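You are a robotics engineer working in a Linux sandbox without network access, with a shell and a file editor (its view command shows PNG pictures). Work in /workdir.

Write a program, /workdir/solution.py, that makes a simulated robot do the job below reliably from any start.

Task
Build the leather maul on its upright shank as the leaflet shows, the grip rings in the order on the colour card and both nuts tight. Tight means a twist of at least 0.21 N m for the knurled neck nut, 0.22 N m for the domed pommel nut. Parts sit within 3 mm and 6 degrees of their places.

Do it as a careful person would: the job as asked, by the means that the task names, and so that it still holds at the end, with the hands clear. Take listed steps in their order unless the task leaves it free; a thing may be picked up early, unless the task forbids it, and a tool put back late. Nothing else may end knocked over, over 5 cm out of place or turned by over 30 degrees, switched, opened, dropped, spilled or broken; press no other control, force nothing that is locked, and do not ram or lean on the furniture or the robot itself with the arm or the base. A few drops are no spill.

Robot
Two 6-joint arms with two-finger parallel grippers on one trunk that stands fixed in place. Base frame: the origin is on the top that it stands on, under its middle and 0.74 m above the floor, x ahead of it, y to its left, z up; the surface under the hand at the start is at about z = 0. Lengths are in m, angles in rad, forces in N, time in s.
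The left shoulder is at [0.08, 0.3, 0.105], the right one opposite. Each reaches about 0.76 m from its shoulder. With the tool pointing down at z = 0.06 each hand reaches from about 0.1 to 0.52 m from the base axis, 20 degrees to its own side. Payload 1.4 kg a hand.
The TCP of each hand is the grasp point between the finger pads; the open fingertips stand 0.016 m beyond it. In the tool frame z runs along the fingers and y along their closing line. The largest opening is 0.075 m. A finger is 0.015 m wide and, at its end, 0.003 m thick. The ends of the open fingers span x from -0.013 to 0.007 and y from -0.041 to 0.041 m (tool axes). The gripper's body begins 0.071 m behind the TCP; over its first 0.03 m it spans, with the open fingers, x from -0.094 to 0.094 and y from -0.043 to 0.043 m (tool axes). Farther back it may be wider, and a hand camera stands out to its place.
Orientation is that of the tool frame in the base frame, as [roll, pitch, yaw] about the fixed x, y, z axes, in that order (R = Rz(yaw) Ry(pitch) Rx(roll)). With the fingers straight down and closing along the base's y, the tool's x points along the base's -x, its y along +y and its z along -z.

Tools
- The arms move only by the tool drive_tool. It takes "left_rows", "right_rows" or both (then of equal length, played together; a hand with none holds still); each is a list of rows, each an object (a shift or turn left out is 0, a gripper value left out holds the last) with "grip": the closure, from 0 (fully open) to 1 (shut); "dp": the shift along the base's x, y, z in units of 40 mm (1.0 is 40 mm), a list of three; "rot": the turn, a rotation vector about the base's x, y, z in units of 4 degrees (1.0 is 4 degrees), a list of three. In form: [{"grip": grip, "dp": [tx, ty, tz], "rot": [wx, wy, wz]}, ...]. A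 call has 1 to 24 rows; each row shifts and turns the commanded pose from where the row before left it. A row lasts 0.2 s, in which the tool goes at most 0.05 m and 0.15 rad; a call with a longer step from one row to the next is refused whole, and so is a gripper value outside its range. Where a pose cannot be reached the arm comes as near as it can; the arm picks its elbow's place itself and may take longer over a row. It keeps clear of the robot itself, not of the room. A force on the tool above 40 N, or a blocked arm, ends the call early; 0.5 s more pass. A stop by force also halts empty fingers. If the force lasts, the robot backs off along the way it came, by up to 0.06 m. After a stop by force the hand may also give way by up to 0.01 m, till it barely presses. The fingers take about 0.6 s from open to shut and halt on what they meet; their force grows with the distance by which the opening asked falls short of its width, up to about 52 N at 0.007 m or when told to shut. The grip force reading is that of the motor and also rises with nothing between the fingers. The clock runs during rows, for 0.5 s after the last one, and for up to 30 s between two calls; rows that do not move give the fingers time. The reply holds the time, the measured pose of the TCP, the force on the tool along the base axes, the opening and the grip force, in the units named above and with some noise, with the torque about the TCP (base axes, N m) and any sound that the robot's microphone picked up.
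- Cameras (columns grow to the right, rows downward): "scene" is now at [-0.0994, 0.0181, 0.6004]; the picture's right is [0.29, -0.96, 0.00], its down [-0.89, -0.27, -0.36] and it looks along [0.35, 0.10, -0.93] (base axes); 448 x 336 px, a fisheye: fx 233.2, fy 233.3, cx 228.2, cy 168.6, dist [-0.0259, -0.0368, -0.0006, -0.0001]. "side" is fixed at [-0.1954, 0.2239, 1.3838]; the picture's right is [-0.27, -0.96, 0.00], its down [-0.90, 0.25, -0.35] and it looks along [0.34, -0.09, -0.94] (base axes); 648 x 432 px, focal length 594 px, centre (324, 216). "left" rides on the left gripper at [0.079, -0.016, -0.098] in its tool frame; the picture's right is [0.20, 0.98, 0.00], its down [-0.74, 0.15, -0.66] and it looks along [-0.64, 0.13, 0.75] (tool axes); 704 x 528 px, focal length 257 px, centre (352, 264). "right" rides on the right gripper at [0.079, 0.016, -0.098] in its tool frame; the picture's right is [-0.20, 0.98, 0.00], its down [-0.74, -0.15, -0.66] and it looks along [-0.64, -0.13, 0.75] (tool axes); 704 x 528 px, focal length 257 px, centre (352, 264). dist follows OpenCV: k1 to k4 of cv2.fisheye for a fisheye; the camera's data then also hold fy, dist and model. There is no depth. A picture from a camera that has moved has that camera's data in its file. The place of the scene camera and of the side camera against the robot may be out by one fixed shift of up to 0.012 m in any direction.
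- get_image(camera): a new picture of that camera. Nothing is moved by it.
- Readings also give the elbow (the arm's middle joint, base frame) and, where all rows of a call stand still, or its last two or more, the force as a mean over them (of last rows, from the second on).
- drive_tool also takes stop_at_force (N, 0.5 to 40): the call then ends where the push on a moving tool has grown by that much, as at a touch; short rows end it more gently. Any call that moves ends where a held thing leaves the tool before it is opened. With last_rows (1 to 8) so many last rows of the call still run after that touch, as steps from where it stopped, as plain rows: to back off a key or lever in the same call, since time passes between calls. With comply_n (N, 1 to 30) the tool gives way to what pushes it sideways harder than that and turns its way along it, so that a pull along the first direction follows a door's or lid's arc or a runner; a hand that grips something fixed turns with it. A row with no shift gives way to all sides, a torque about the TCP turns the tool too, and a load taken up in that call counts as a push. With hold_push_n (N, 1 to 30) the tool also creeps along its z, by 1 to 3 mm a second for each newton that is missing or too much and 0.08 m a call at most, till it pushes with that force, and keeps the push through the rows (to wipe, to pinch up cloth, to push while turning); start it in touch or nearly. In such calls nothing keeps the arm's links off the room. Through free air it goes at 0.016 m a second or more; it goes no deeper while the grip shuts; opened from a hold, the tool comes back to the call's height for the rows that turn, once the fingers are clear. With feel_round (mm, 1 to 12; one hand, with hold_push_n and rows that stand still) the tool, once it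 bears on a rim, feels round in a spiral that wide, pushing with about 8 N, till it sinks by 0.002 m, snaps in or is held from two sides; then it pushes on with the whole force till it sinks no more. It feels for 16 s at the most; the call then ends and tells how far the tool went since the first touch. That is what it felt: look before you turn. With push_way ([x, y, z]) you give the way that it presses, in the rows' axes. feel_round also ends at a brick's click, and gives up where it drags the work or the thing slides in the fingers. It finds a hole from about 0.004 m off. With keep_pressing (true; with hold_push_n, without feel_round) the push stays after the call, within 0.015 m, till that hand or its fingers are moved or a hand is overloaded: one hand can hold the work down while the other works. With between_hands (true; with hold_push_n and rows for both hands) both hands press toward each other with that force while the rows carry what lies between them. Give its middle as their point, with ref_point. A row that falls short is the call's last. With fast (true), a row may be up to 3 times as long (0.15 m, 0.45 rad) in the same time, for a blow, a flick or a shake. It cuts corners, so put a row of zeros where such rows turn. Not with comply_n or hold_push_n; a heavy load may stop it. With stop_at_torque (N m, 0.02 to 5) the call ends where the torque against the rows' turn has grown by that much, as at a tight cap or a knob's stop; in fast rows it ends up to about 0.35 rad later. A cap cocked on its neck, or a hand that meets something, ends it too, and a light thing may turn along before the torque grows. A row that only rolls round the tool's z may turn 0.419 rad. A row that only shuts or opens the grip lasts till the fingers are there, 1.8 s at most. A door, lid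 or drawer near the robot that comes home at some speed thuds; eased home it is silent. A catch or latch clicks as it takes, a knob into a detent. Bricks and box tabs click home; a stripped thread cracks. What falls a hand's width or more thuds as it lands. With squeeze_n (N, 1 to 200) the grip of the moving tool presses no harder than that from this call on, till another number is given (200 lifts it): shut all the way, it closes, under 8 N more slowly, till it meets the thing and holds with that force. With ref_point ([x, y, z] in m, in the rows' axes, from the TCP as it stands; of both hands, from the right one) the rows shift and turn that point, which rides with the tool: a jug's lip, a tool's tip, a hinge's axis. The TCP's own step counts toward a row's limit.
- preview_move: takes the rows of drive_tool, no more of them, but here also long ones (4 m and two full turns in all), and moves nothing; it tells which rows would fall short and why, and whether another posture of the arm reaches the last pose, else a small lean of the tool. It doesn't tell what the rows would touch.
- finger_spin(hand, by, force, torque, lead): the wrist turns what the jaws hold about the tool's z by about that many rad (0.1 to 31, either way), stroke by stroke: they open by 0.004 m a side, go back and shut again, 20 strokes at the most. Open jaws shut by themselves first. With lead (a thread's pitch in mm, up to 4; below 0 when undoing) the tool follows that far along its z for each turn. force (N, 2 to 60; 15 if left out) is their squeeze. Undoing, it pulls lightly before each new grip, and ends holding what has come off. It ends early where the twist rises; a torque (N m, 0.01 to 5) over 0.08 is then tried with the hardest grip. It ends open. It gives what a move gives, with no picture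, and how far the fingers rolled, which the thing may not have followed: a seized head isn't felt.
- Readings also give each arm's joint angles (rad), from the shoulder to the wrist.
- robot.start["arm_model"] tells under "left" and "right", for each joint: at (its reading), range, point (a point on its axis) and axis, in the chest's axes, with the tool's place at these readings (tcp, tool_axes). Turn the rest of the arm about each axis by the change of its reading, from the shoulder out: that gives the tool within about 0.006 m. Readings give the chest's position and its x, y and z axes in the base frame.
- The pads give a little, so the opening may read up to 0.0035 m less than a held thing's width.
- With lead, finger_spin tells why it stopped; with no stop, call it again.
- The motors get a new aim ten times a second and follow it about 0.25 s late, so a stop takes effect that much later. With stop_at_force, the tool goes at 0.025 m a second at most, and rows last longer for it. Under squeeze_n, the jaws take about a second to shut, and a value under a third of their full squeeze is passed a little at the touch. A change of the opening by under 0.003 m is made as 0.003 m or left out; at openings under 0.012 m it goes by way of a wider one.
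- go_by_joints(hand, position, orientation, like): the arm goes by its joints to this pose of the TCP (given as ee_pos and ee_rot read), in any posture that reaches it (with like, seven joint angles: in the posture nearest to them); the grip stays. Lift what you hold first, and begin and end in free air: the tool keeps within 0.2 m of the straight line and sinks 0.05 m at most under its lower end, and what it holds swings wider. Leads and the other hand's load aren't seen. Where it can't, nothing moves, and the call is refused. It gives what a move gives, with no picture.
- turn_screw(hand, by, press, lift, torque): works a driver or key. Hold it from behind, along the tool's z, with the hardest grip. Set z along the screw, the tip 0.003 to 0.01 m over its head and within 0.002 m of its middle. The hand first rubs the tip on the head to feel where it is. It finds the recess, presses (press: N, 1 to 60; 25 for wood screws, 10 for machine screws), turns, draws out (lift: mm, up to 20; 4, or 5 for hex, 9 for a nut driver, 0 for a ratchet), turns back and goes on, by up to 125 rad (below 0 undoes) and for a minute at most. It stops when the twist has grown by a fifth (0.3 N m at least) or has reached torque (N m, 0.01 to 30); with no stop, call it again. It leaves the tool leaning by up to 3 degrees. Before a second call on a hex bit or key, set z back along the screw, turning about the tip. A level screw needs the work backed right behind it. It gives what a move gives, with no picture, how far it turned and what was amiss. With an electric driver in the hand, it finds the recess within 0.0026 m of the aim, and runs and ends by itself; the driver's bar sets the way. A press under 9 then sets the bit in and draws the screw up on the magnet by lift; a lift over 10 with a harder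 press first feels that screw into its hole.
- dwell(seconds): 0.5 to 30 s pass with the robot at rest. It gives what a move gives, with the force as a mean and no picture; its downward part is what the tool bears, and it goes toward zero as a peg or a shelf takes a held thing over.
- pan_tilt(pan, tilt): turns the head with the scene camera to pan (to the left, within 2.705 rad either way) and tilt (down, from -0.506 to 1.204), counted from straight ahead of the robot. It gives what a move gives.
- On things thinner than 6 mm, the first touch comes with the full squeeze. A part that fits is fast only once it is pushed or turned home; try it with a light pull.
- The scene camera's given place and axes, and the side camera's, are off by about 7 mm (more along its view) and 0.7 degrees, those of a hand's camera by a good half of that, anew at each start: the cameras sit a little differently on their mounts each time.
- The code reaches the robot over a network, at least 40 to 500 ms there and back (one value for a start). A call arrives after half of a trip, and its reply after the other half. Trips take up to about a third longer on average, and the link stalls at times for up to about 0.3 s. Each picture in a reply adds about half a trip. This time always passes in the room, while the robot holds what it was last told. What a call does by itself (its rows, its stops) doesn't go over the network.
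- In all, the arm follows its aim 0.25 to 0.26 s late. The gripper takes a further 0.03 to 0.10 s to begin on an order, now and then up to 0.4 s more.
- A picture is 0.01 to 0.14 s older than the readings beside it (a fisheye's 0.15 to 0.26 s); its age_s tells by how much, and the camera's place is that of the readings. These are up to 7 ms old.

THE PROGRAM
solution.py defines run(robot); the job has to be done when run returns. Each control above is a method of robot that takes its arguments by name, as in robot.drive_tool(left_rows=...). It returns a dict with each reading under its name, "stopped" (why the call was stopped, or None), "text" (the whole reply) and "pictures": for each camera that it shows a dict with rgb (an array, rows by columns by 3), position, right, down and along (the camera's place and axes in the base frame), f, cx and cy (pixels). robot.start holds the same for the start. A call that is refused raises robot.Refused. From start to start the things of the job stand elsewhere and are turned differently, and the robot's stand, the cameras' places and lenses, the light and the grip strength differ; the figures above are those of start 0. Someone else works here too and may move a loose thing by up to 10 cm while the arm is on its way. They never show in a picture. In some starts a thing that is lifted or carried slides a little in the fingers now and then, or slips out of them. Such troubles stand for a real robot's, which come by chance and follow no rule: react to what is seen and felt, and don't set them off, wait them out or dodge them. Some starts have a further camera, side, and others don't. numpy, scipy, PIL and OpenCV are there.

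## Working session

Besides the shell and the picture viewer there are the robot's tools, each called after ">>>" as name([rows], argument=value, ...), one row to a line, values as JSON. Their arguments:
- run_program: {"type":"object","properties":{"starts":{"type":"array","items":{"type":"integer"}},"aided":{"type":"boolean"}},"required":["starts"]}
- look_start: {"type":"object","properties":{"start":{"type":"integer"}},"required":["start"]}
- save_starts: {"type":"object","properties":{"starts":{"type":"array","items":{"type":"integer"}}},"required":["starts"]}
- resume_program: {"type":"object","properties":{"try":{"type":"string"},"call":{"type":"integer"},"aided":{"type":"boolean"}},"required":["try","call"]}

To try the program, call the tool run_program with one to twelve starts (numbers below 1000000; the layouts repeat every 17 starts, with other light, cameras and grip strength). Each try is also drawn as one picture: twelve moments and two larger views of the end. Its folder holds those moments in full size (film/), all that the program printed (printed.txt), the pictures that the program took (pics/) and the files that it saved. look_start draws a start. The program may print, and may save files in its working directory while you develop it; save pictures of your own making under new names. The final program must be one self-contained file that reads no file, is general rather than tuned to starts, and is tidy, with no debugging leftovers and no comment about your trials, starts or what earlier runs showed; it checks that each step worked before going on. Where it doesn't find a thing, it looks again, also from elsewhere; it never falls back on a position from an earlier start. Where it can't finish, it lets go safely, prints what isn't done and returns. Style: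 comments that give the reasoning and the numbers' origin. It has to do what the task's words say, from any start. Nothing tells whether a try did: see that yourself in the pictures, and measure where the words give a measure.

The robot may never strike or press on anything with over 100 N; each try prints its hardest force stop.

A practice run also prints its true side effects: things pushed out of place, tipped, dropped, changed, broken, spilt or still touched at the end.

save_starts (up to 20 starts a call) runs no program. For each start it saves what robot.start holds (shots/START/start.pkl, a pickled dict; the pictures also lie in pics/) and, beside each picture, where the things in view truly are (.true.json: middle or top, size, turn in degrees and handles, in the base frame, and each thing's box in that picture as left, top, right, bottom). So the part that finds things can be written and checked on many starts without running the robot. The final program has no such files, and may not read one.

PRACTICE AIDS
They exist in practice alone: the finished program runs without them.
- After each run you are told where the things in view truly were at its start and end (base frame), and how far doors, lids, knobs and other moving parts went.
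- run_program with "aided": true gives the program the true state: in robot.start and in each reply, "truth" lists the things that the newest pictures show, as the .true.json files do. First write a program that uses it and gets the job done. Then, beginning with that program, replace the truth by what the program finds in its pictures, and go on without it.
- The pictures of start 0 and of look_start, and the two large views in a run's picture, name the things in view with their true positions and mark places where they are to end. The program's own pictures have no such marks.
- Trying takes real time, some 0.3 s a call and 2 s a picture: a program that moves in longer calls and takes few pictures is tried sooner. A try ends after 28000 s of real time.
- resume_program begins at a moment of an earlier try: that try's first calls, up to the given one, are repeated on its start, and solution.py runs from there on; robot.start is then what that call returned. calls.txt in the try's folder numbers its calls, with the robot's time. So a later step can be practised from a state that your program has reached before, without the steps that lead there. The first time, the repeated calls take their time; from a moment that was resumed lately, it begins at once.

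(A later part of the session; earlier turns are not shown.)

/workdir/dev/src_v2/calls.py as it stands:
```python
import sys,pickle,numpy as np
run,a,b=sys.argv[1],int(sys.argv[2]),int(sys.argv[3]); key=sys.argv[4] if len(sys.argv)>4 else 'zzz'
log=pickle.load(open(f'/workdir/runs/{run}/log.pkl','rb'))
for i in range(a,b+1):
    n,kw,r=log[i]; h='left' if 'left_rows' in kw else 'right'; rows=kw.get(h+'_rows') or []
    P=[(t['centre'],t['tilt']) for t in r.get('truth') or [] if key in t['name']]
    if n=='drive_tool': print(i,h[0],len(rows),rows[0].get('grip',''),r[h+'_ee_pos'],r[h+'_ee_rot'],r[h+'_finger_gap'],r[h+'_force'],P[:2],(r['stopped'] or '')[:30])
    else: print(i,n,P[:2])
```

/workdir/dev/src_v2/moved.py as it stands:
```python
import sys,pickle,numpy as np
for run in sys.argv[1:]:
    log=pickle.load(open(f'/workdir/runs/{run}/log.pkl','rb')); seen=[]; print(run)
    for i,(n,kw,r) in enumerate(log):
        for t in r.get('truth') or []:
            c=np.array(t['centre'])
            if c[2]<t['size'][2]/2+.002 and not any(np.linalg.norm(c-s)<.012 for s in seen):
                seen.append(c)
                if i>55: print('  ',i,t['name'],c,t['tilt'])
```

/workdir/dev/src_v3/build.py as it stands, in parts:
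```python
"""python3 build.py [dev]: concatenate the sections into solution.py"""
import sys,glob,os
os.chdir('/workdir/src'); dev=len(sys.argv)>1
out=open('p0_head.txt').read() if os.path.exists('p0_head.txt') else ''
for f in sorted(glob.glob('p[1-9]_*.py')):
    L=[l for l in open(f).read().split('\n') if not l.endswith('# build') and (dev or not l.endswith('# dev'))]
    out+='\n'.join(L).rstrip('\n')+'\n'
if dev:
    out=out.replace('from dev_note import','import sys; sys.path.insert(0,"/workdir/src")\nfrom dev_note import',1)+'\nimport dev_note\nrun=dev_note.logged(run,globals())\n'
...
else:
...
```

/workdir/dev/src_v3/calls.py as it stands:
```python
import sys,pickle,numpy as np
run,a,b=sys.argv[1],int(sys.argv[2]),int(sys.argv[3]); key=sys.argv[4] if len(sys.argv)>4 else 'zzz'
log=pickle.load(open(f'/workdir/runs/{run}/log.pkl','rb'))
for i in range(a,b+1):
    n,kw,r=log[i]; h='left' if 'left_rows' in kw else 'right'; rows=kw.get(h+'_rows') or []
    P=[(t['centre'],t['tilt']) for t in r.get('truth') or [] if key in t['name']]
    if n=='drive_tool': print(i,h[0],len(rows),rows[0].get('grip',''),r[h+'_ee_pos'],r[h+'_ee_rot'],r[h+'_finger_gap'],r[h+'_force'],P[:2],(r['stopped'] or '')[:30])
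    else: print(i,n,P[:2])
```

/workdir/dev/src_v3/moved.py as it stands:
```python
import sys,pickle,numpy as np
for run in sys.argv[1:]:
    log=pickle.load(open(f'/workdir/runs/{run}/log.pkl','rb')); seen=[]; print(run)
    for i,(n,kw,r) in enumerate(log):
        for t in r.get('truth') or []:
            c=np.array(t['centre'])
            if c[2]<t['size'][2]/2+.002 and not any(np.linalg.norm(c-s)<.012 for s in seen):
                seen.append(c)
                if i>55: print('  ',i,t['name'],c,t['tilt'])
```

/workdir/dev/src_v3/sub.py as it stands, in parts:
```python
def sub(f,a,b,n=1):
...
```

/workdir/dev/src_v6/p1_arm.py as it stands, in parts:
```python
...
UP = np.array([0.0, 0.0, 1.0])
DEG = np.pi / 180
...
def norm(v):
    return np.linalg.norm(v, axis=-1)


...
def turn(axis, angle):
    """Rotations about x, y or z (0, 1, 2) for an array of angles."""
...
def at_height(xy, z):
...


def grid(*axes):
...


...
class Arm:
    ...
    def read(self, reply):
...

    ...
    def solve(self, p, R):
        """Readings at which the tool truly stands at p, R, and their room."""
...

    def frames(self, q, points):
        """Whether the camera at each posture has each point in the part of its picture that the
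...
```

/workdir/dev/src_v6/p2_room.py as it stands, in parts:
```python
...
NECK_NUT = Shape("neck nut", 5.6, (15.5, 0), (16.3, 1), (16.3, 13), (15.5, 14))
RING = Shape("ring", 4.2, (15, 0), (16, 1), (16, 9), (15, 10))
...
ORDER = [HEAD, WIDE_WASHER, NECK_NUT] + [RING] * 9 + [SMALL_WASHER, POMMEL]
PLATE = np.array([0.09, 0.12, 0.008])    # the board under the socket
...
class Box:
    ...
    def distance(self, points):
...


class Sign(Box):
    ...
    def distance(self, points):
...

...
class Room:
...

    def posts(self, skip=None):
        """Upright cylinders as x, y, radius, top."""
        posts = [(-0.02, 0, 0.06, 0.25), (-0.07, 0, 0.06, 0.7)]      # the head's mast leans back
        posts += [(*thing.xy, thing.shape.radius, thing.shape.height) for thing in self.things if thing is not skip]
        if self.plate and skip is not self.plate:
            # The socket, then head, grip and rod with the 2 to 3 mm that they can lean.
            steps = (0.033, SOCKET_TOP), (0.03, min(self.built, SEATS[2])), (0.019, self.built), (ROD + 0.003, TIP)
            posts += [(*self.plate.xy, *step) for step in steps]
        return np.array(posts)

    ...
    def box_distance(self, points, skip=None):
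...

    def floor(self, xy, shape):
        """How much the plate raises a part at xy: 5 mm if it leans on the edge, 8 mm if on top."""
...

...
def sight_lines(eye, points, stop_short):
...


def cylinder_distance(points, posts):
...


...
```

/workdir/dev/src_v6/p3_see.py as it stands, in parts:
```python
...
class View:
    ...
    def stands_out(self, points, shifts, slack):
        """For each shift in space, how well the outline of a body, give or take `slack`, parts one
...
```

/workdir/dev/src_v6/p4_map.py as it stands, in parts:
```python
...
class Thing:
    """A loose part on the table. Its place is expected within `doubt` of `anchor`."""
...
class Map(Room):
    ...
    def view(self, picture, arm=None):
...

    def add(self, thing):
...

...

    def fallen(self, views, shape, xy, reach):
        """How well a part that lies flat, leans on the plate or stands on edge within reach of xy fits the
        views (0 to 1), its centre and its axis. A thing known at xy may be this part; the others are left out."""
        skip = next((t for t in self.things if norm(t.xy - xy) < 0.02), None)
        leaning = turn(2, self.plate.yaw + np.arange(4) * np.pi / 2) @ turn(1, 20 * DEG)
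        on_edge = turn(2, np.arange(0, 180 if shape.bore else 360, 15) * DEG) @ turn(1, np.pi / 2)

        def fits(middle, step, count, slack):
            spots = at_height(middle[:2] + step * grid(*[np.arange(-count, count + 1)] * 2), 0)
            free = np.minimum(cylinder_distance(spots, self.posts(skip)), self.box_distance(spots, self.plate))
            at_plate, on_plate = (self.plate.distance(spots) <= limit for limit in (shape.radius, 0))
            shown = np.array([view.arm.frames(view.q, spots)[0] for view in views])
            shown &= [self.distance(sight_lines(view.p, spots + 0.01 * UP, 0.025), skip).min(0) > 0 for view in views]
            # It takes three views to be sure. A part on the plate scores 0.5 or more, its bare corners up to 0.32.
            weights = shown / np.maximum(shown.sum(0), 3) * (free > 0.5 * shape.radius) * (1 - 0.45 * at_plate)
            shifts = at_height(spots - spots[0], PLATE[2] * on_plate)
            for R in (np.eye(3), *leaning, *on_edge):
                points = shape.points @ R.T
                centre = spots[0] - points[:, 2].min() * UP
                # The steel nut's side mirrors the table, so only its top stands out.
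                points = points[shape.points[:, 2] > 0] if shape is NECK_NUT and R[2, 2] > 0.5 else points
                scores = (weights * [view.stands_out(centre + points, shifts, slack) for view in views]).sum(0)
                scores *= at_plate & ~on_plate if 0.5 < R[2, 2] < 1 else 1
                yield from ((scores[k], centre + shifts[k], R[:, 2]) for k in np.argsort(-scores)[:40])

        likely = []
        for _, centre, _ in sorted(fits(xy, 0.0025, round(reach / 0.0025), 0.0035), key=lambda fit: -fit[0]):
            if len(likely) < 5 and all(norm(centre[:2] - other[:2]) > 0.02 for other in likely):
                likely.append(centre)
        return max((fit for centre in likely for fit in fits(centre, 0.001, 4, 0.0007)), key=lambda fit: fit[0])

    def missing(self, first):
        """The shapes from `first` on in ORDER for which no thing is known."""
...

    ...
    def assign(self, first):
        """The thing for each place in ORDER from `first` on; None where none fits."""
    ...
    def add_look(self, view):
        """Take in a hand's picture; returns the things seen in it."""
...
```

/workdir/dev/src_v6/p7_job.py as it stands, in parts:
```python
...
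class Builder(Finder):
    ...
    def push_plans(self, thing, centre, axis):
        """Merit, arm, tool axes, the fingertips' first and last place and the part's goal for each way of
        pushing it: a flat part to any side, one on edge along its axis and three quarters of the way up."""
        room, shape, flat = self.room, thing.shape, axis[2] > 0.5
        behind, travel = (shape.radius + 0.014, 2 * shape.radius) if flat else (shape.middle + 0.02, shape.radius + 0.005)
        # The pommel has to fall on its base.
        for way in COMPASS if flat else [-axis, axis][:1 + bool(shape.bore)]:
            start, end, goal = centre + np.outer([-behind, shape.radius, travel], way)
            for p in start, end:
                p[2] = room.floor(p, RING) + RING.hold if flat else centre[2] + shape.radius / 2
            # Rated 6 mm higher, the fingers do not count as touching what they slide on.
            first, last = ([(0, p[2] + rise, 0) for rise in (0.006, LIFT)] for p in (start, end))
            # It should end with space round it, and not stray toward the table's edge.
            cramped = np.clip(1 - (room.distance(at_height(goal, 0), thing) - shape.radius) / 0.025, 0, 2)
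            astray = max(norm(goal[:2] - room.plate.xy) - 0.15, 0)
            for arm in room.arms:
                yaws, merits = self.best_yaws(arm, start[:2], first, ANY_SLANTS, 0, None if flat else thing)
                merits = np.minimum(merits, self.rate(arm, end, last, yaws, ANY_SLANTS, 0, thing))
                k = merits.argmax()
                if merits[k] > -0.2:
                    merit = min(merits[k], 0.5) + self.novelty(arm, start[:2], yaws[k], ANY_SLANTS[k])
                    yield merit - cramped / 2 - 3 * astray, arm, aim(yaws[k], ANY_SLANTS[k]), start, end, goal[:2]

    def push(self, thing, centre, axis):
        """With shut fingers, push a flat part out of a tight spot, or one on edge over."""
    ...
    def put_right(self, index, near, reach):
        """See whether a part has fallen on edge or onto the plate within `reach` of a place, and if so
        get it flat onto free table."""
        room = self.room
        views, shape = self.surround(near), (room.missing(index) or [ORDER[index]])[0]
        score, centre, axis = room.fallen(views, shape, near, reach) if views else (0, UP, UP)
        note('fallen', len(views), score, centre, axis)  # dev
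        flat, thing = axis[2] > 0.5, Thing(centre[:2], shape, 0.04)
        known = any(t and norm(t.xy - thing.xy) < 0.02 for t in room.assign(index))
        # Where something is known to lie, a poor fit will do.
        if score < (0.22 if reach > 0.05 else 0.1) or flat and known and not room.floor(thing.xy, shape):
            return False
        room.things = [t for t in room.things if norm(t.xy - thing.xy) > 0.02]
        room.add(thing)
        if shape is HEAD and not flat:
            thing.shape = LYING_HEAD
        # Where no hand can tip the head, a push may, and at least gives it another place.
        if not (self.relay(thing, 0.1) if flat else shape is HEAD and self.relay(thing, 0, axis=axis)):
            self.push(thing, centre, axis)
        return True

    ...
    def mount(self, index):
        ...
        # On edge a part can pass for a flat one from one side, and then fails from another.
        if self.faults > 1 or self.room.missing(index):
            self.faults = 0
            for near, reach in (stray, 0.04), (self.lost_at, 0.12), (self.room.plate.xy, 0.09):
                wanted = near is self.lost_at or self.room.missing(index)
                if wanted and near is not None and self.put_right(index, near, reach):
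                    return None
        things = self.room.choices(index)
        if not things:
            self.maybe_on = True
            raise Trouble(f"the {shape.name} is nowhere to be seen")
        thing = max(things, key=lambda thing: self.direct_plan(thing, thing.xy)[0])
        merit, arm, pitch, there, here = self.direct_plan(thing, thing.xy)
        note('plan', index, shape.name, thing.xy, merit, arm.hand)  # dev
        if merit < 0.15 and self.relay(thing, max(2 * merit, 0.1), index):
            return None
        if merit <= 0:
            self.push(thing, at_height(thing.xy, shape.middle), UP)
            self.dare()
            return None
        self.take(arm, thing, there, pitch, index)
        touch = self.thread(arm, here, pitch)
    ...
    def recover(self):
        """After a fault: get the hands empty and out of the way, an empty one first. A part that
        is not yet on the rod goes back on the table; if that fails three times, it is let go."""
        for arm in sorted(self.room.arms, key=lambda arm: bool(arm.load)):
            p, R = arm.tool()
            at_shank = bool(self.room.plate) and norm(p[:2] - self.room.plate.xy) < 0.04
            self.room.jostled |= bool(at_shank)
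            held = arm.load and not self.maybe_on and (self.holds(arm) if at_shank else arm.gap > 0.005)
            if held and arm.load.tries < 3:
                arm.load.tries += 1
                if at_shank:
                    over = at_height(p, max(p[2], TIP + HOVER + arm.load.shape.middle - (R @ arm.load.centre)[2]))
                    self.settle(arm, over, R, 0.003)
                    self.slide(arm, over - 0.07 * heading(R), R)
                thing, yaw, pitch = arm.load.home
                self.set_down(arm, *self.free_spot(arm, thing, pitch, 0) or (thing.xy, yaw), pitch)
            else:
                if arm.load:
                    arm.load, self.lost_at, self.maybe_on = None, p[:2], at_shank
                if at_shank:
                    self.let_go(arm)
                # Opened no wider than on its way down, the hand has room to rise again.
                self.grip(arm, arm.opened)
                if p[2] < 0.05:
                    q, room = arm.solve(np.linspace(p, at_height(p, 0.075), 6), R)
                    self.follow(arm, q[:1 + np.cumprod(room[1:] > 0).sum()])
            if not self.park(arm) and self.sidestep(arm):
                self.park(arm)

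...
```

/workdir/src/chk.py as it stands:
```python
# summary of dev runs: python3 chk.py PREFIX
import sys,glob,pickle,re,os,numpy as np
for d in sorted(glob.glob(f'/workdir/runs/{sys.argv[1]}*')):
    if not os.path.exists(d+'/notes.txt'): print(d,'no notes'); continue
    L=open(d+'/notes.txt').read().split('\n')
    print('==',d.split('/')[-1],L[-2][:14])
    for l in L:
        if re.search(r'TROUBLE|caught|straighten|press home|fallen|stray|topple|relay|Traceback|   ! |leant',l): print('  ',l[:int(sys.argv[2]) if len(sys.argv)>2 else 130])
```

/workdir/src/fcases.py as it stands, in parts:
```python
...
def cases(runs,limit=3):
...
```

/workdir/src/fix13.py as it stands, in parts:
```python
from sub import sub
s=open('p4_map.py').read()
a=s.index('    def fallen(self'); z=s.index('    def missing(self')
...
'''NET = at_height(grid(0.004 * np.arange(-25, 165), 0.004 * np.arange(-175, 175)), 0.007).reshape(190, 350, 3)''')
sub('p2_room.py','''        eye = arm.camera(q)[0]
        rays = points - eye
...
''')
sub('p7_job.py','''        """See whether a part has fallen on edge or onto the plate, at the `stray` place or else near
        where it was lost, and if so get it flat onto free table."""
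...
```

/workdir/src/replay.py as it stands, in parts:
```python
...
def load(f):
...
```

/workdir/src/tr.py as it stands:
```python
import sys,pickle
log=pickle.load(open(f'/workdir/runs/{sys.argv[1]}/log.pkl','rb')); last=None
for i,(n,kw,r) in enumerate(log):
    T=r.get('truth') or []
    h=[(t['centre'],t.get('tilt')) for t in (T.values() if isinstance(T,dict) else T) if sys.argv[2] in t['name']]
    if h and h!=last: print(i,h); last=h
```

View /workdir/view/a.png

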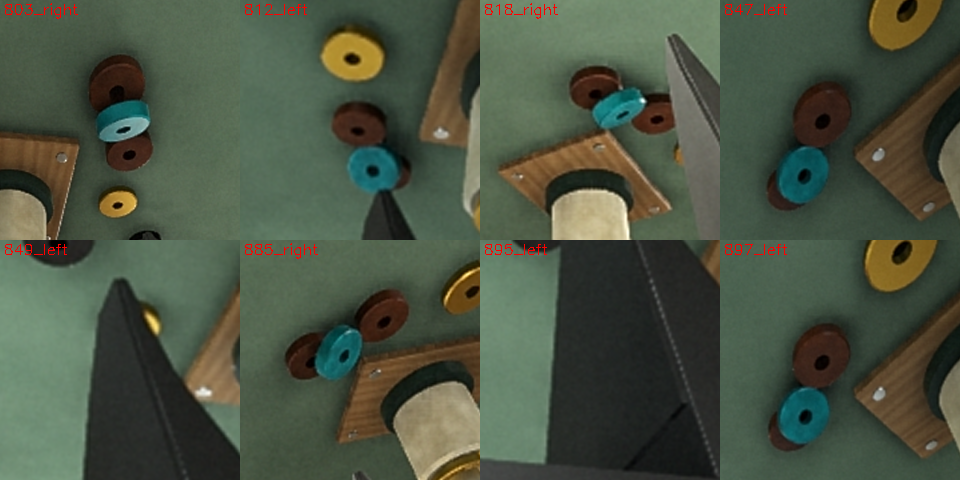

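```bash
cd /workdir/src; export OMP_NUM_THREADS=1; python3 chk.py 049_start207 | grep -v "straighten" | head -32 | cut -c1-120; python3 moved.py 049_start207 | tail -14; python3 tr.py 049_start218 head | head -8;  python3 calls.py 049_start218 50 62 | cut -c1-170; sed -n '/#5[0-9]\]/p' ../runs/049_start218/notes.txt | cut -c1-150
```

```text
== 049_start207 [7540s #3259] 
   [172s #87] caught [ 4.34 -3.14 77.38] 12.457 [-1.5  2.4  5.4]
   [275s #142]    ! drive_tool heard: thud
   [278s #143] TROUBLE the left arm was stopped (injected: the held thing left the tool)
   [696s #390] TROUBLE the left arm was stopped (injected: the held thing left the tool)
   [737s #408]    ! drive_tool heard: thud
   [739s #409] TROUBLE the left arm was stopped (injected: the held thing left the tool)
   [787s #428] fallen 5 0.784 [ 0.25 -0.05  0.01] [0. 0. 1.]
   [817s #440] TROUBLE the left arm was stopped (injected: the held thing left the tool)
   [848s #456] TROUBLE the right arm was stopped (injected: the held thing left the tool)
   [889s #473] fallen 5 0.119 [0.28 0.06 0.02] [-0.87  0.5   0.  ]
   [962s #519]    ! drive_tool heard: thud
   [964s #520] TROUBLE the right arm was stopped (injected: the held thing left the tool)
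   [1064s #573] TROUBLE the left arm was stopped (injected: the held thing left the tool)
   [1294s #669] stray 0.407 [ 0.54 -0.46]
   [1329s #682] fallen 5 0.144 [ 0.29 -0.03  0.01] [0. 0. 1.]
   [1364s #696] fallen 5 0.168 [0.35 0.05 0.01] [0. 0. 1.]
   [1657s #834] stray 0.63 [ 0.27 -0.1 ]
   [1683s #846] fallen 5 0.231 [ 0.26 -0.08  0.02] [0.5  0.87 0.  ]
   [1683s #846] topple left [ 0.26 -0.08  0.02] [0.5  0.87 0.  ] [ 0.27 -0.06  0.02] [ 0.25 -0.09  0.02]
   [1927s #947] stray 0.473 [ 0.6  -0.02]
   [1955s #960] fallen 5 0.151 [ 0.28 -0.04  0.02] [1. 0. 0.]
   [1987s #973] fallen 5 0.171 [0.35 0.05 0.01] [0. 0. 1.]
   [2244s #1093] stray 0.633 [ 0.26 -0.06]
   [2269s #1105] fallen 5 0.261 [ 0.26 -0.08  0.02] [0.26 0.97 0.  ]
   [2269s #1105] topple left [ 0.26 -0.08  0.02] [0.26 0.97 0.  ] [ 0.26 -0.05  0.02] [ 0.25 -0.09  0.02]
   [2525s #1211] stray 0.8 [ 0.26 -0.07]
   [2560s #1226] fallen 5 0.212 [ 0.26 -0.08  0.02] [0.26 0.97 0.  ]
   [2560s #1226] topple left [ 0.26 -0.08  0.02] [0.26 0.97 0.  ] [ 0.26 -0.06  0.02] [ 0.25 -0.09  0.02]
   [2826s #1335] stray 0.726 [ 0.27 -0.1 ]
   [2865s #1350] fallen 5 0.054 [ 0.26 -0.1   0.02] [0.26 0.97 0.  ]
   [2901s #1364] fallen 5 0.241 [ 0.26 -0.08  0.01] [0. 0. 1.]
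049_start207
   142 wide brass washer [0.337 0.126 0.004] 0
   389 leather grip ring [ 0.271 -0.09   0.005] 0
   408 leather grip ring [ 0.251 -0.049  0.005] 0
   439 leather grip ring [ 0.127 -0.088  0.005] 0
   455 leather grip ring [ 0.152 -0.069  0.005] 0
   519 leather grip ring [ 0.27  -0.15   0.005] 0
   1388 leather grip ring [0.332 0.111 0.005] 0
0 [([0.334, 0.575, 0.03], 0)]
53 [([0.271, 0.594, 0.03], 0)]
56 [([0.275, 0.596, 0.031], 2)]
59 [([0.271, 0.587, 0.03], 0)]
60 [([0.267, 0.598, 0.03], 0)]
62 [([0.252, 0.595, 0.03], 0)]
104 [([0.25, 0.596, 0.03], 0)]
105 [([0.246, 0.589, 0.057], 3)]
50 l 1 0.039999999999999813 [0.4307, 0.3424, 0.2497] [2.873, 0.726, 2.417] 0.072 [-0.3, -1.2, 0.1] [] 
51 l 13  [0.4004, 0.5182, 0.1477] [-3.0, 0.435, -2.679] 0.072 [-0.2, 0.4, 0.1] [] 
52 get_image []
53 l 10  [0.3175, 0.5773, 0.123] [-3.129, 1.016, -2.311] 0.072 [1.2, 1.2, 1.1] [] 
54 l 4  [0.3167, 0.5769, 0.092] [-3.141, 1.035, -2.318] 0.072 [-0.5, -0.2, 0.6] [] 
55 l 2  [0.318, 0.5763, 0.0877] [3.138, 1.026, -2.321] 0.072 [-0.7, 0.0, 0.2] [] 
56 l 4  [0.3243, 0.5853, 0.0806] [3.126, 1.091, -2.335] 0.072 [-0.5, -1.2, 2.9] [] 
57 l 3  [0.324, 0.5852, 0.0798] [3.121, 1.086, -2.341] 0.0719 [0.5, -1.1, 6.1] [] 
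58 l 1 0.039999999999999813 [0.3242, 0.585, 0.0798] [3.121, 1.086, -2.341] 0.0719 [-0.4, -2.0, 6.4] [] 
59 l 18  [0.184, 0.3578, 0.2468] [-3.136, 0.712, -2.672] 0.072 [-0.2, 2.0, 0.6] [] 
60 l 18  [0.3247, 0.5803, 0.0714] [3.133, 1.056, -2.353] 0.0719 [0.7, -0.8, 4.8] [] 
61 l 1 0.039999999999999813 [0.3247, 0.5803, 0.0714] [3.133, 1.056, -2.353] 0.0719 [1.1, -1.9, 5.1] [] 
62 l 14  [0.1718, 0.4656, 0.2109] [3.026, 0.705, -2.238] 0.072 [-1.3, -0.5, -0.6] [] 
[135s #57] take head left 45 55 off [ 7.11  8.7  15.64] map [ 0.1  -0.03]
[135s #57] TROUBLE the fingers do not get down beside the head
[135s #57] checkpoint 0
```

```bash
cd /workdir/src; export OMP_NUM_THREADS=1; cat > fix14.py <<'EOF'
from sub import sub
s=open('p4_map.py').read()
a=s.index('    def fallen(self'); z=s.index('        likely = []')
s=s[:a]+'''    def fallen(self, views, shape, xy, reach):
        """How well a part within reach of xy fits the views (0 to 1), its centre and its axis. It may lie
        flat, on top of another, lean on something or stand on edge. A thing known at xy may be this part."""
        skip = next((t for t in self.things if norm(t.xy - xy) < 0.02), None)
        known = np.array([t.xy for t in (*self.things, self.plate) if t is not skip])
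        poses = [(np.eye(3), 0), (np.eye(3), RING.height)]
        for tilt, span, step in (25, 360, 45), (90, 180 if shape.bore else 360, 15):
            poses += [(R, 0) for R in turn(2, self.plate.yaw + np.arange(0, span, step) * DEG) @ turn(1, tilt * DEG)]

        def fits(middle, step, count, slack):
            spots = at_height(middle[:2] + step * grid(*[np.arange(-count, count + 1)] * 2), 0)
            fixed = cylinder_distance(spots, self.posts(things=False))
            free = np.minimum(fixed, self.box_distance(spots, self.plate)) > 0.5 * shape.radius
            free &= cdist(spots[:, :2], known).min(1) > 0.012
            at_plate, on_plate = (self.plate.distance(spots) <= limit for limit in (shape.radius, 0))
            shown = np.array([view.arm.frames(view.q, spots)[0] for view in views])
            shown &= [self.distance(sight_lines(view.p, spots + 0.01 * UP, 0.03), skip).min(0) > 0 for view in views]
            # It takes three views to be sure. A part on the plate scores 0.5 or more, its bare corners up to 0.32.
            weights = shown / np.maximum(shown.sum(0), 3) * free * (1 - 0.45 * at_plate)
            shifts = at_height(spots - spots[0], PLATE[2] * on_plate)
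            for R, raised in poses:
                points = shape.points @ R.T
                centre = at_height(spots[0], raised - points[:, 2].min())
                # The steel nut's side mirrors the table, so only its top stands out.
                points = points[shape.points[:, 2] > 0] if shape is NECK_NUT and R[2, 2] > 0.5 else points
                scores = (weights * [view.stands_out(centre + points, shifts, slack) for view in views]).sum(0)
                yield from ((scores[k], centre + shifts[k], R[:, 2]) for k in np.argsort(-scores)[:40])

'''+s[z:]
open('p4_map.py','w').write(s)
sub('p2_room.py','def posts(self, skip=None):','def posts(self, skip=None, things=True):')
sub('p2_room.py','''        posts += [(*thing.xy, thing.shape.radius, thing.shape.height) for thing in self.things if thing is not skip]''',
'''        posts += [(*t.xy, t.shape.radius, t.shape.height) for t in self.things if things and t is not skip]''')
sub('p7_job.py','''        known = any(t and norm(t.xy - thing.xy) < 0.02 for t in room.assign(index))
''','''        in_order = centre[2] < shape.middle + 0.002 and any(t and norm(t.xy - thing.xy) < 0.012 for t in room.assign(index))
''')
sub('p7_job.py','or flat and known and not room.floor(thing.xy, shape):','or in_order:')
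sub('p7_job.py','''        room.things = [t for t in room.things if norm(t.xy - thing.xy) > 0.02]
        room.add(thing)''','''        room.things = [t for t in room.things if norm(t.xy - thing.xy) > 0.012]
        room.add(thing)''')
sub('p7_job.py','''                p[2] = room.floor(p, RING) + RING.hold if flat else centre[2] + shape.radius / 2
''','''                bottom = max(room.floor(p, RING), centre[2] - shape.middle)
                p[2] = bottom + RING.hold if flat else centre[2] + shape.radius / 2
''')
sub('p7_job.py','''                if p[2] < 0.05:
                    q, room = arm.solve(np.linspace(p, at_height(p, 0.075), 6), R)''','''                if p[2] < 0.09:
                    q, room = arm.solve(np.linspace(p, p + 0.06 * UP, 6), R)''')
EOF
python3 fix14.py; cat > t60.py <<'EOF'
from fcases import *
import time
np.set_printoptions(precision=3,suppress=True)
for runs,n in ((['048_start199','048_start200','048_start202','048_start203','048_start204'],3),(['049_start207'],14),(['049_start218','049_start208','049_start209'],4)):
  for run,c,l,b,sel,odd in cases(runs,n):
    room=b.room
    V=[room.view(load(f),room.arms[cam=='right']) for cam,f in sel[-5:]]
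    shape=(room.missing(b.done) or [ORDER[b.done]])[0]
    near=np.array(re.findall(r'\[([^\[\]]*)\]',l)[1].split()[:2],float)
    t=time.time(); f=room.fallen(V,shape,near,0.08)
    print(run[-3:],c,l.split()[4],shape.name,f'{f[0]:.2f}',f[1],f[2].round(2),[o[1:] for o in odd if norm(o[1][:2]-f[1][:2])<.012],round(time.time()-t))
EOF
python3 t60.py 2>&1 | sed 's/array//g' | cut -c1-200
```

```text
199 594 0.26 ring 0.17 [0.351 0.056 0.013] [0. 0. 1.] [] 2
200 561 0.84 ring 0.81 [ 0.224 -0.169  0.005] [0. 0. 1.] [(([ 0.225, -0.169,  0.005]), 0)] 2
200 592 0.253 ring 0.17 [ 0.316 -0.148  0.024] [0.26 0.97 0.  ] [] 2
200 825 0.425 small washer 0.06 [ 0.496 -0.279  0.016] [0. 1. 0.] [] 2
202 220 0.251 neck nut 0.68 [ 0.267 -0.004  0.007] [0. 0. 1.] [(([ 0.265, -0.003,  0.007]), 0)] 2
203 163 0.181 neck nut 0.59 [ 0.272 -0.249  0.007] [0. 0. 1.] [(([ 0.27 , -0.248,  0.007]), 0)] 2
203 497 0.218 ring 0.17 [ 0.269 -0.082  0.019] [-0.   -0.42  0.91] [] 2
203 781 0.409 ring 0.28 [ 0.284 -0.086  0.013] [0. 0. 1.] [(([ 0.282, -0.085,  0.013]), 0)] 2
204 618 0.236 ring 0.29 [0.259 0.005 0.013] [0. 0. 1.] [(([0.258, 0.006, 0.013]), 0)] 2
204 875 0.582 ring 0.56 [0.37  0.057 0.005] [0. 0. 1.] [(([0.371, 0.058, 0.005]), 0)] 2
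204 1009 0.668 ring 0.66 [0.374 0.05  0.005] [0. 0. 1.] [(([0.374, 0.051, 0.005]), 0)] 2
207 428 0.784 ring 0.73 [ 0.248 -0.051  0.005] [0. 0. 1.] [(([ 0.25 , -0.049,  0.005]), 0)] 2
207 473 0.119 ring 0.19 [ 0.239 -0.01   0.015] [0. 0. 1.] [] 2
207 682 0.144 ring 0.33 [ 0.261 -0.077  0.015] [0. 0. 1.] [(([ 0.262, -0.076,  0.014]), 28)] 2
207 696 0.168 ring 0.17 [0.348 0.055 0.013] [0. 0. 1.] [] 2
207 846 0.231 ring 0.37 [ 0.262 -0.076  0.015] [0. 0. 1.] [] 2
207 960 0.151 ring 0.40 [ 0.264 -0.077  0.011] [-0.01  0.42  0.91] [(([ 0.262, -0.076,  0.014]), 28)] 2
207 973 0.171 ring 0.17 [0.348 0.054 0.013] [0. 0. 1.] [] 2
207 1105 0.261 ring 0.42 [ 0.26  -0.075  0.011] [-0.31  0.29  0.91] [] 2
207 1226 0.212 ring 0.41 [ 0.26  -0.075  0.011] [-0.31  0.29  0.91] [(([ 0.26 , -0.074,  0.012]), 33)] 2
207 1350 0.054 ring 0.57 [ 0.259 -0.075  0.011] [-0.31  0.29  0.91] [(([ 0.26 , -0.074,  0.012]), 33)] 2
207 1364 0.241 ring 0.59 [ 0.26  -0.075  0.011] [-0.31  0.29  0.91] [(([ 0.26 , -0.074,  0.012]), 33)] 2
207 1378 0.163 ring 0.17 [0.346 0.055 0.013] [0. 0. 1.] [] 2
207 1503 0.099 ring 0.57 [ 0.259 -0.076  0.011] [-0.31  0.29  0.91] [] 2
207 1515 0.763 ring 0.68 [0.329 0.11  0.005] [0. 0. 1.] [(([0.33 , 0.11 , 0.005]), 0)] 2
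218 415 0.827 ring 0.78 [0.363 0.327 0.005] [0. 0. 1.] [(([0.362, 0.328, 0.005]), 0)] 2
218 571 0.814 ring 0.79 [0.421 0.264 0.005] [0. 0. 1.] [(([0.418, 0.265, 0.005]), 0)] 2
218 671 0.131 ring 0.13 [0.294 0.166 0.013] [0. 0. 1.] [] 2
218 685 0.163 ring 0.14 [0.344 0.161 0.013] [0. 0. 1.] [] 2
208 182 0.862 head 0.84 [0.247 0.191 0.03 ] [0. 0. 1.] [(([0.248, 0.191, 0.03 ]), 0)] 2
208 195 0.862 head 0.87 [0.247 0.192 0.03 ] [0. 0. 1.] [(([0.248, 0.191, 0.03 ]), 0)] 2
208 321 0.619 neck nut 0.59 [0.247 0.199 0.007] [0. 0. 1.] [(([0.247, 0.199, 0.007]), 0)] 2
208 620 0.126 ring 0.13 [0.342 0.163 0.013] [0. 0. 1.] [] 2
209 315 0.127 neck nut 0.28 [ 0.34  -0.077  0.017] [0. 0. 1.] [] 2
209 331 0.128 neck nut 0.17 [0.346 0.048 0.021] [0.42 0.   0.91] [] 2
209 979 0.323 ring 0.36 [ 0.3   -0.035  0.013] [0. 0. 1.] [(([ 0.299, -0.034,  0.014]), 176)] 2
209 1299 0.135 pommel nut 0.14 [0.322 0.056 0.026] [ 0.26 -0.97  0.  ] [] 3
```

```bash
cd /workdir/src; export OMP_NUM_THREADS=1; cat > fix15.py <<'EOF'
from sub import sub
sub('p2_room.py','def posts(self, skip=None, things=True):','def posts(self, skip=None):')
sub('p2_room.py','''        posts += [(*t.xy, t.shape.radius, t.shape.height) for t in self.things if things and t is not skip]''',
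'''        posts += [(*thing.xy, thing.shape.radius, thing.shape.height) for thing in self.things if thing is not skip]''')
sub('p4_map.py','''        known = np.array([t.xy for t in (*self.things, self.plate) if t is not skip])
''','''        # A part that does not show whole in two of the views may have this one lying on it.
        covered = [t.xy for t in self.things
                   if sum(np.array_equal(s.q, view.q) for s in t.sightings for view in views) < 2]
        posts = self.posts(skip)
        posts[[any(np.array_equal(post[:2], place) for place in covered) for post in posts], 2] = 0.004
''')
sub('p4_map.py','''            fixed = cylinder_distance(spots, self.posts(things=False))
            free = np.minimum(fixed, self.box_distance(spots, self.plate)) > 0.5 * shape.radius
            free &= cdist(spots[:, :2], known).min(1) > 0.012
''','''            free = np.minimum(cylinder_distance(spots, posts), self.box_distance(spots, self.plate)) > 0.5 * shape.radius
''')
sub('t60.py','''    shape=(''','''    for v in V: room.add_look(v)
    shape=(''')
sub('t60.py',"(['048_start199','048_start200','048_start202','048_start203','048_start204'],3),(['049_start207'],14),(['049_start218','049_start208','049_start209'],4)","(['048_start203','048_start204'],3),(['049_start207'],10),(['049_start209'],4)")
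EOF
python3 fix15.py; python3 t60.py 2>&1 | sed 's/array//g' | cut -c1-200
```

```text
203 163 0.181 neck nut 0.15 [ 0.243 -0.124  0.024] [ 1.   -0.01  0.  ] [] 2
203 497 0.218 ring 0.17 [ 0.271 -0.083  0.019] [ 0.3  -0.3   0.91] [] 2
203 781 0.409 ring 0.30 [ 0.284 -0.086  0.013] [0. 0. 1.] [(([ 0.282, -0.085,  0.013]), 0)] 2
204 618 0.236 ring 0.30 [0.258 0.005 0.013] [0. 0. 1.] [(([0.258, 0.006, 0.013]), 0)] 2
204 875 0.582 ring 0.57 [0.37  0.057 0.005] [0. 0. 1.] [(([0.371, 0.058, 0.005]), 0)] 2
204 1009 0.668 ring 0.67 [0.374 0.05  0.005] [0. 0. 1.] [(([0.374, 0.051, 0.005]), 0)] 2
207 428 0.784 ring 0.84 [ 0.248 -0.051  0.005] [0. 0. 1.] [(([ 0.25 , -0.049,  0.005]), 0)] 2
207 473 0.119 ring 0.14 [0.286 0.008 0.024] [1.   0.02 0.  ] [] 2
207 682 0.144 ring 0.15 [ 0.297 -0.046  0.019] [0.42 0.01 0.91] [] 2
207 696 0.168 ring 0.18 [0.348 0.056 0.013] [0. 0. 1.] [] 2
207 846 0.231 ring 0.37 [ 0.262 -0.076  0.015] [0. 0. 1.] [] 2
207 960 0.151 ring 0.20 [ 0.295 -0.039  0.013] [0. 0. 1.] [] 2
207 973 0.171 ring 0.17 [0.348 0.054 0.013] [0. 0. 1.] [] 2
207 1105 0.261 ring 0.42 [ 0.26  -0.075  0.011] [-0.31  0.29  0.91] [] 2
207 1226 0.212 ring 0.44 [ 0.26  -0.076  0.011] [-0.31  0.29  0.91] [(([ 0.26 , -0.074,  0.012]), 33)] 2
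207 1350 0.054 ring 0.57 [ 0.259 -0.075  0.011] [-0.31  0.29  0.91] [(([ 0.26 , -0.074,  0.012]), 33)] 2
209 315 0.127 neck nut 0.19 [0.348 0.048 0.021] [0.42 0.   0.91] [] 3
209 331 0.128 neck nut 0.17 [0.344 0.051 0.021] [0.42 0.   0.91] [] 3
209 979 0.323 ring 0.35 [ 0.3   -0.035  0.013] [0. 0. 1.] [(([ 0.299, -0.034,  0.014]), 176)] 2
209 1299 0.135 pommel nut 0.14 [0.322 0.056 0.026] [ 0.26 -0.97  0.  ] [] 3
```

```bash
cd /workdir/src; export OMP_NUM_THREADS=1; python3 - <<'EOF'
from sub import sub
sub('p7_job.py','''        # Where something is known to lie, a poor fit will do.
        if score < (0.22 if reach > 0.05 else 0.1) or in_order:''','''        if score < 0.22 or in_order:''')
sub('p7_job.py','''        if not things:
            self.maybe_on = True
''','''        if not things:
            # What shows but fits no pose may be this part under another. Or else it is on the shank already.
            if stray is not None:
                self.push(Thing(stray, shape, 0.04), at_height(stray, shape.middle), UP)
            self.maybe_on = True
''')
EOF
grep -n "def put_right" -A 22 p7_job.py; python3 build.py && python3 unused.py; python3 build.py dev
```

```text
316:    def put_right(self, index, near, reach):
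317-        """See whether a part has fallen on edge or onto the plate within `reach` of a place, and if so
318-        get it flat onto free table."""
319-        room = self.room
320-        views, shape = self.surround(near), (room.missing(index) or [ORDER[index]])[0]
321-        score, centre, axis = room.fallen(views, shape, near, reach) if views else (0, UP, UP)
322-        note('fallen', len(views), score, centre, axis)  # dev
323-        flat, thing = axis[2] > 0.5, Thing(centre[:2], shape, 0.04)
324-        in_order = centre[2] < shape.middle + 0.002 and any(t and norm(t.xy - thing.xy) < 0.012 for t in room.assign(index))
325-        if score < 0.22 or in_order:
326-            return False
327-        room.things = [t for t in room.things if norm(t.xy - thing.xy) > 0.012]
328-        room.add(thing)
329-        if shape is HEAD and not flat:
330-            thing.shape = LYING_HEAD
331-        # Where no hand can tip the head, a push may, and at least gives it another place.
332-        if not (self.relay(thing, 0.1) if flat else shape is HEAD and self.relay(thing, 0, axis=axis)):
333-            self.push(thing, centre, axis)
334-        return True
335-
336-    # ---- threading
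337-
338-    def low_way(self, arm, goal, yaw, pitch, touching):
2260 lines
attrs never read set()
long []
2305 lines
```

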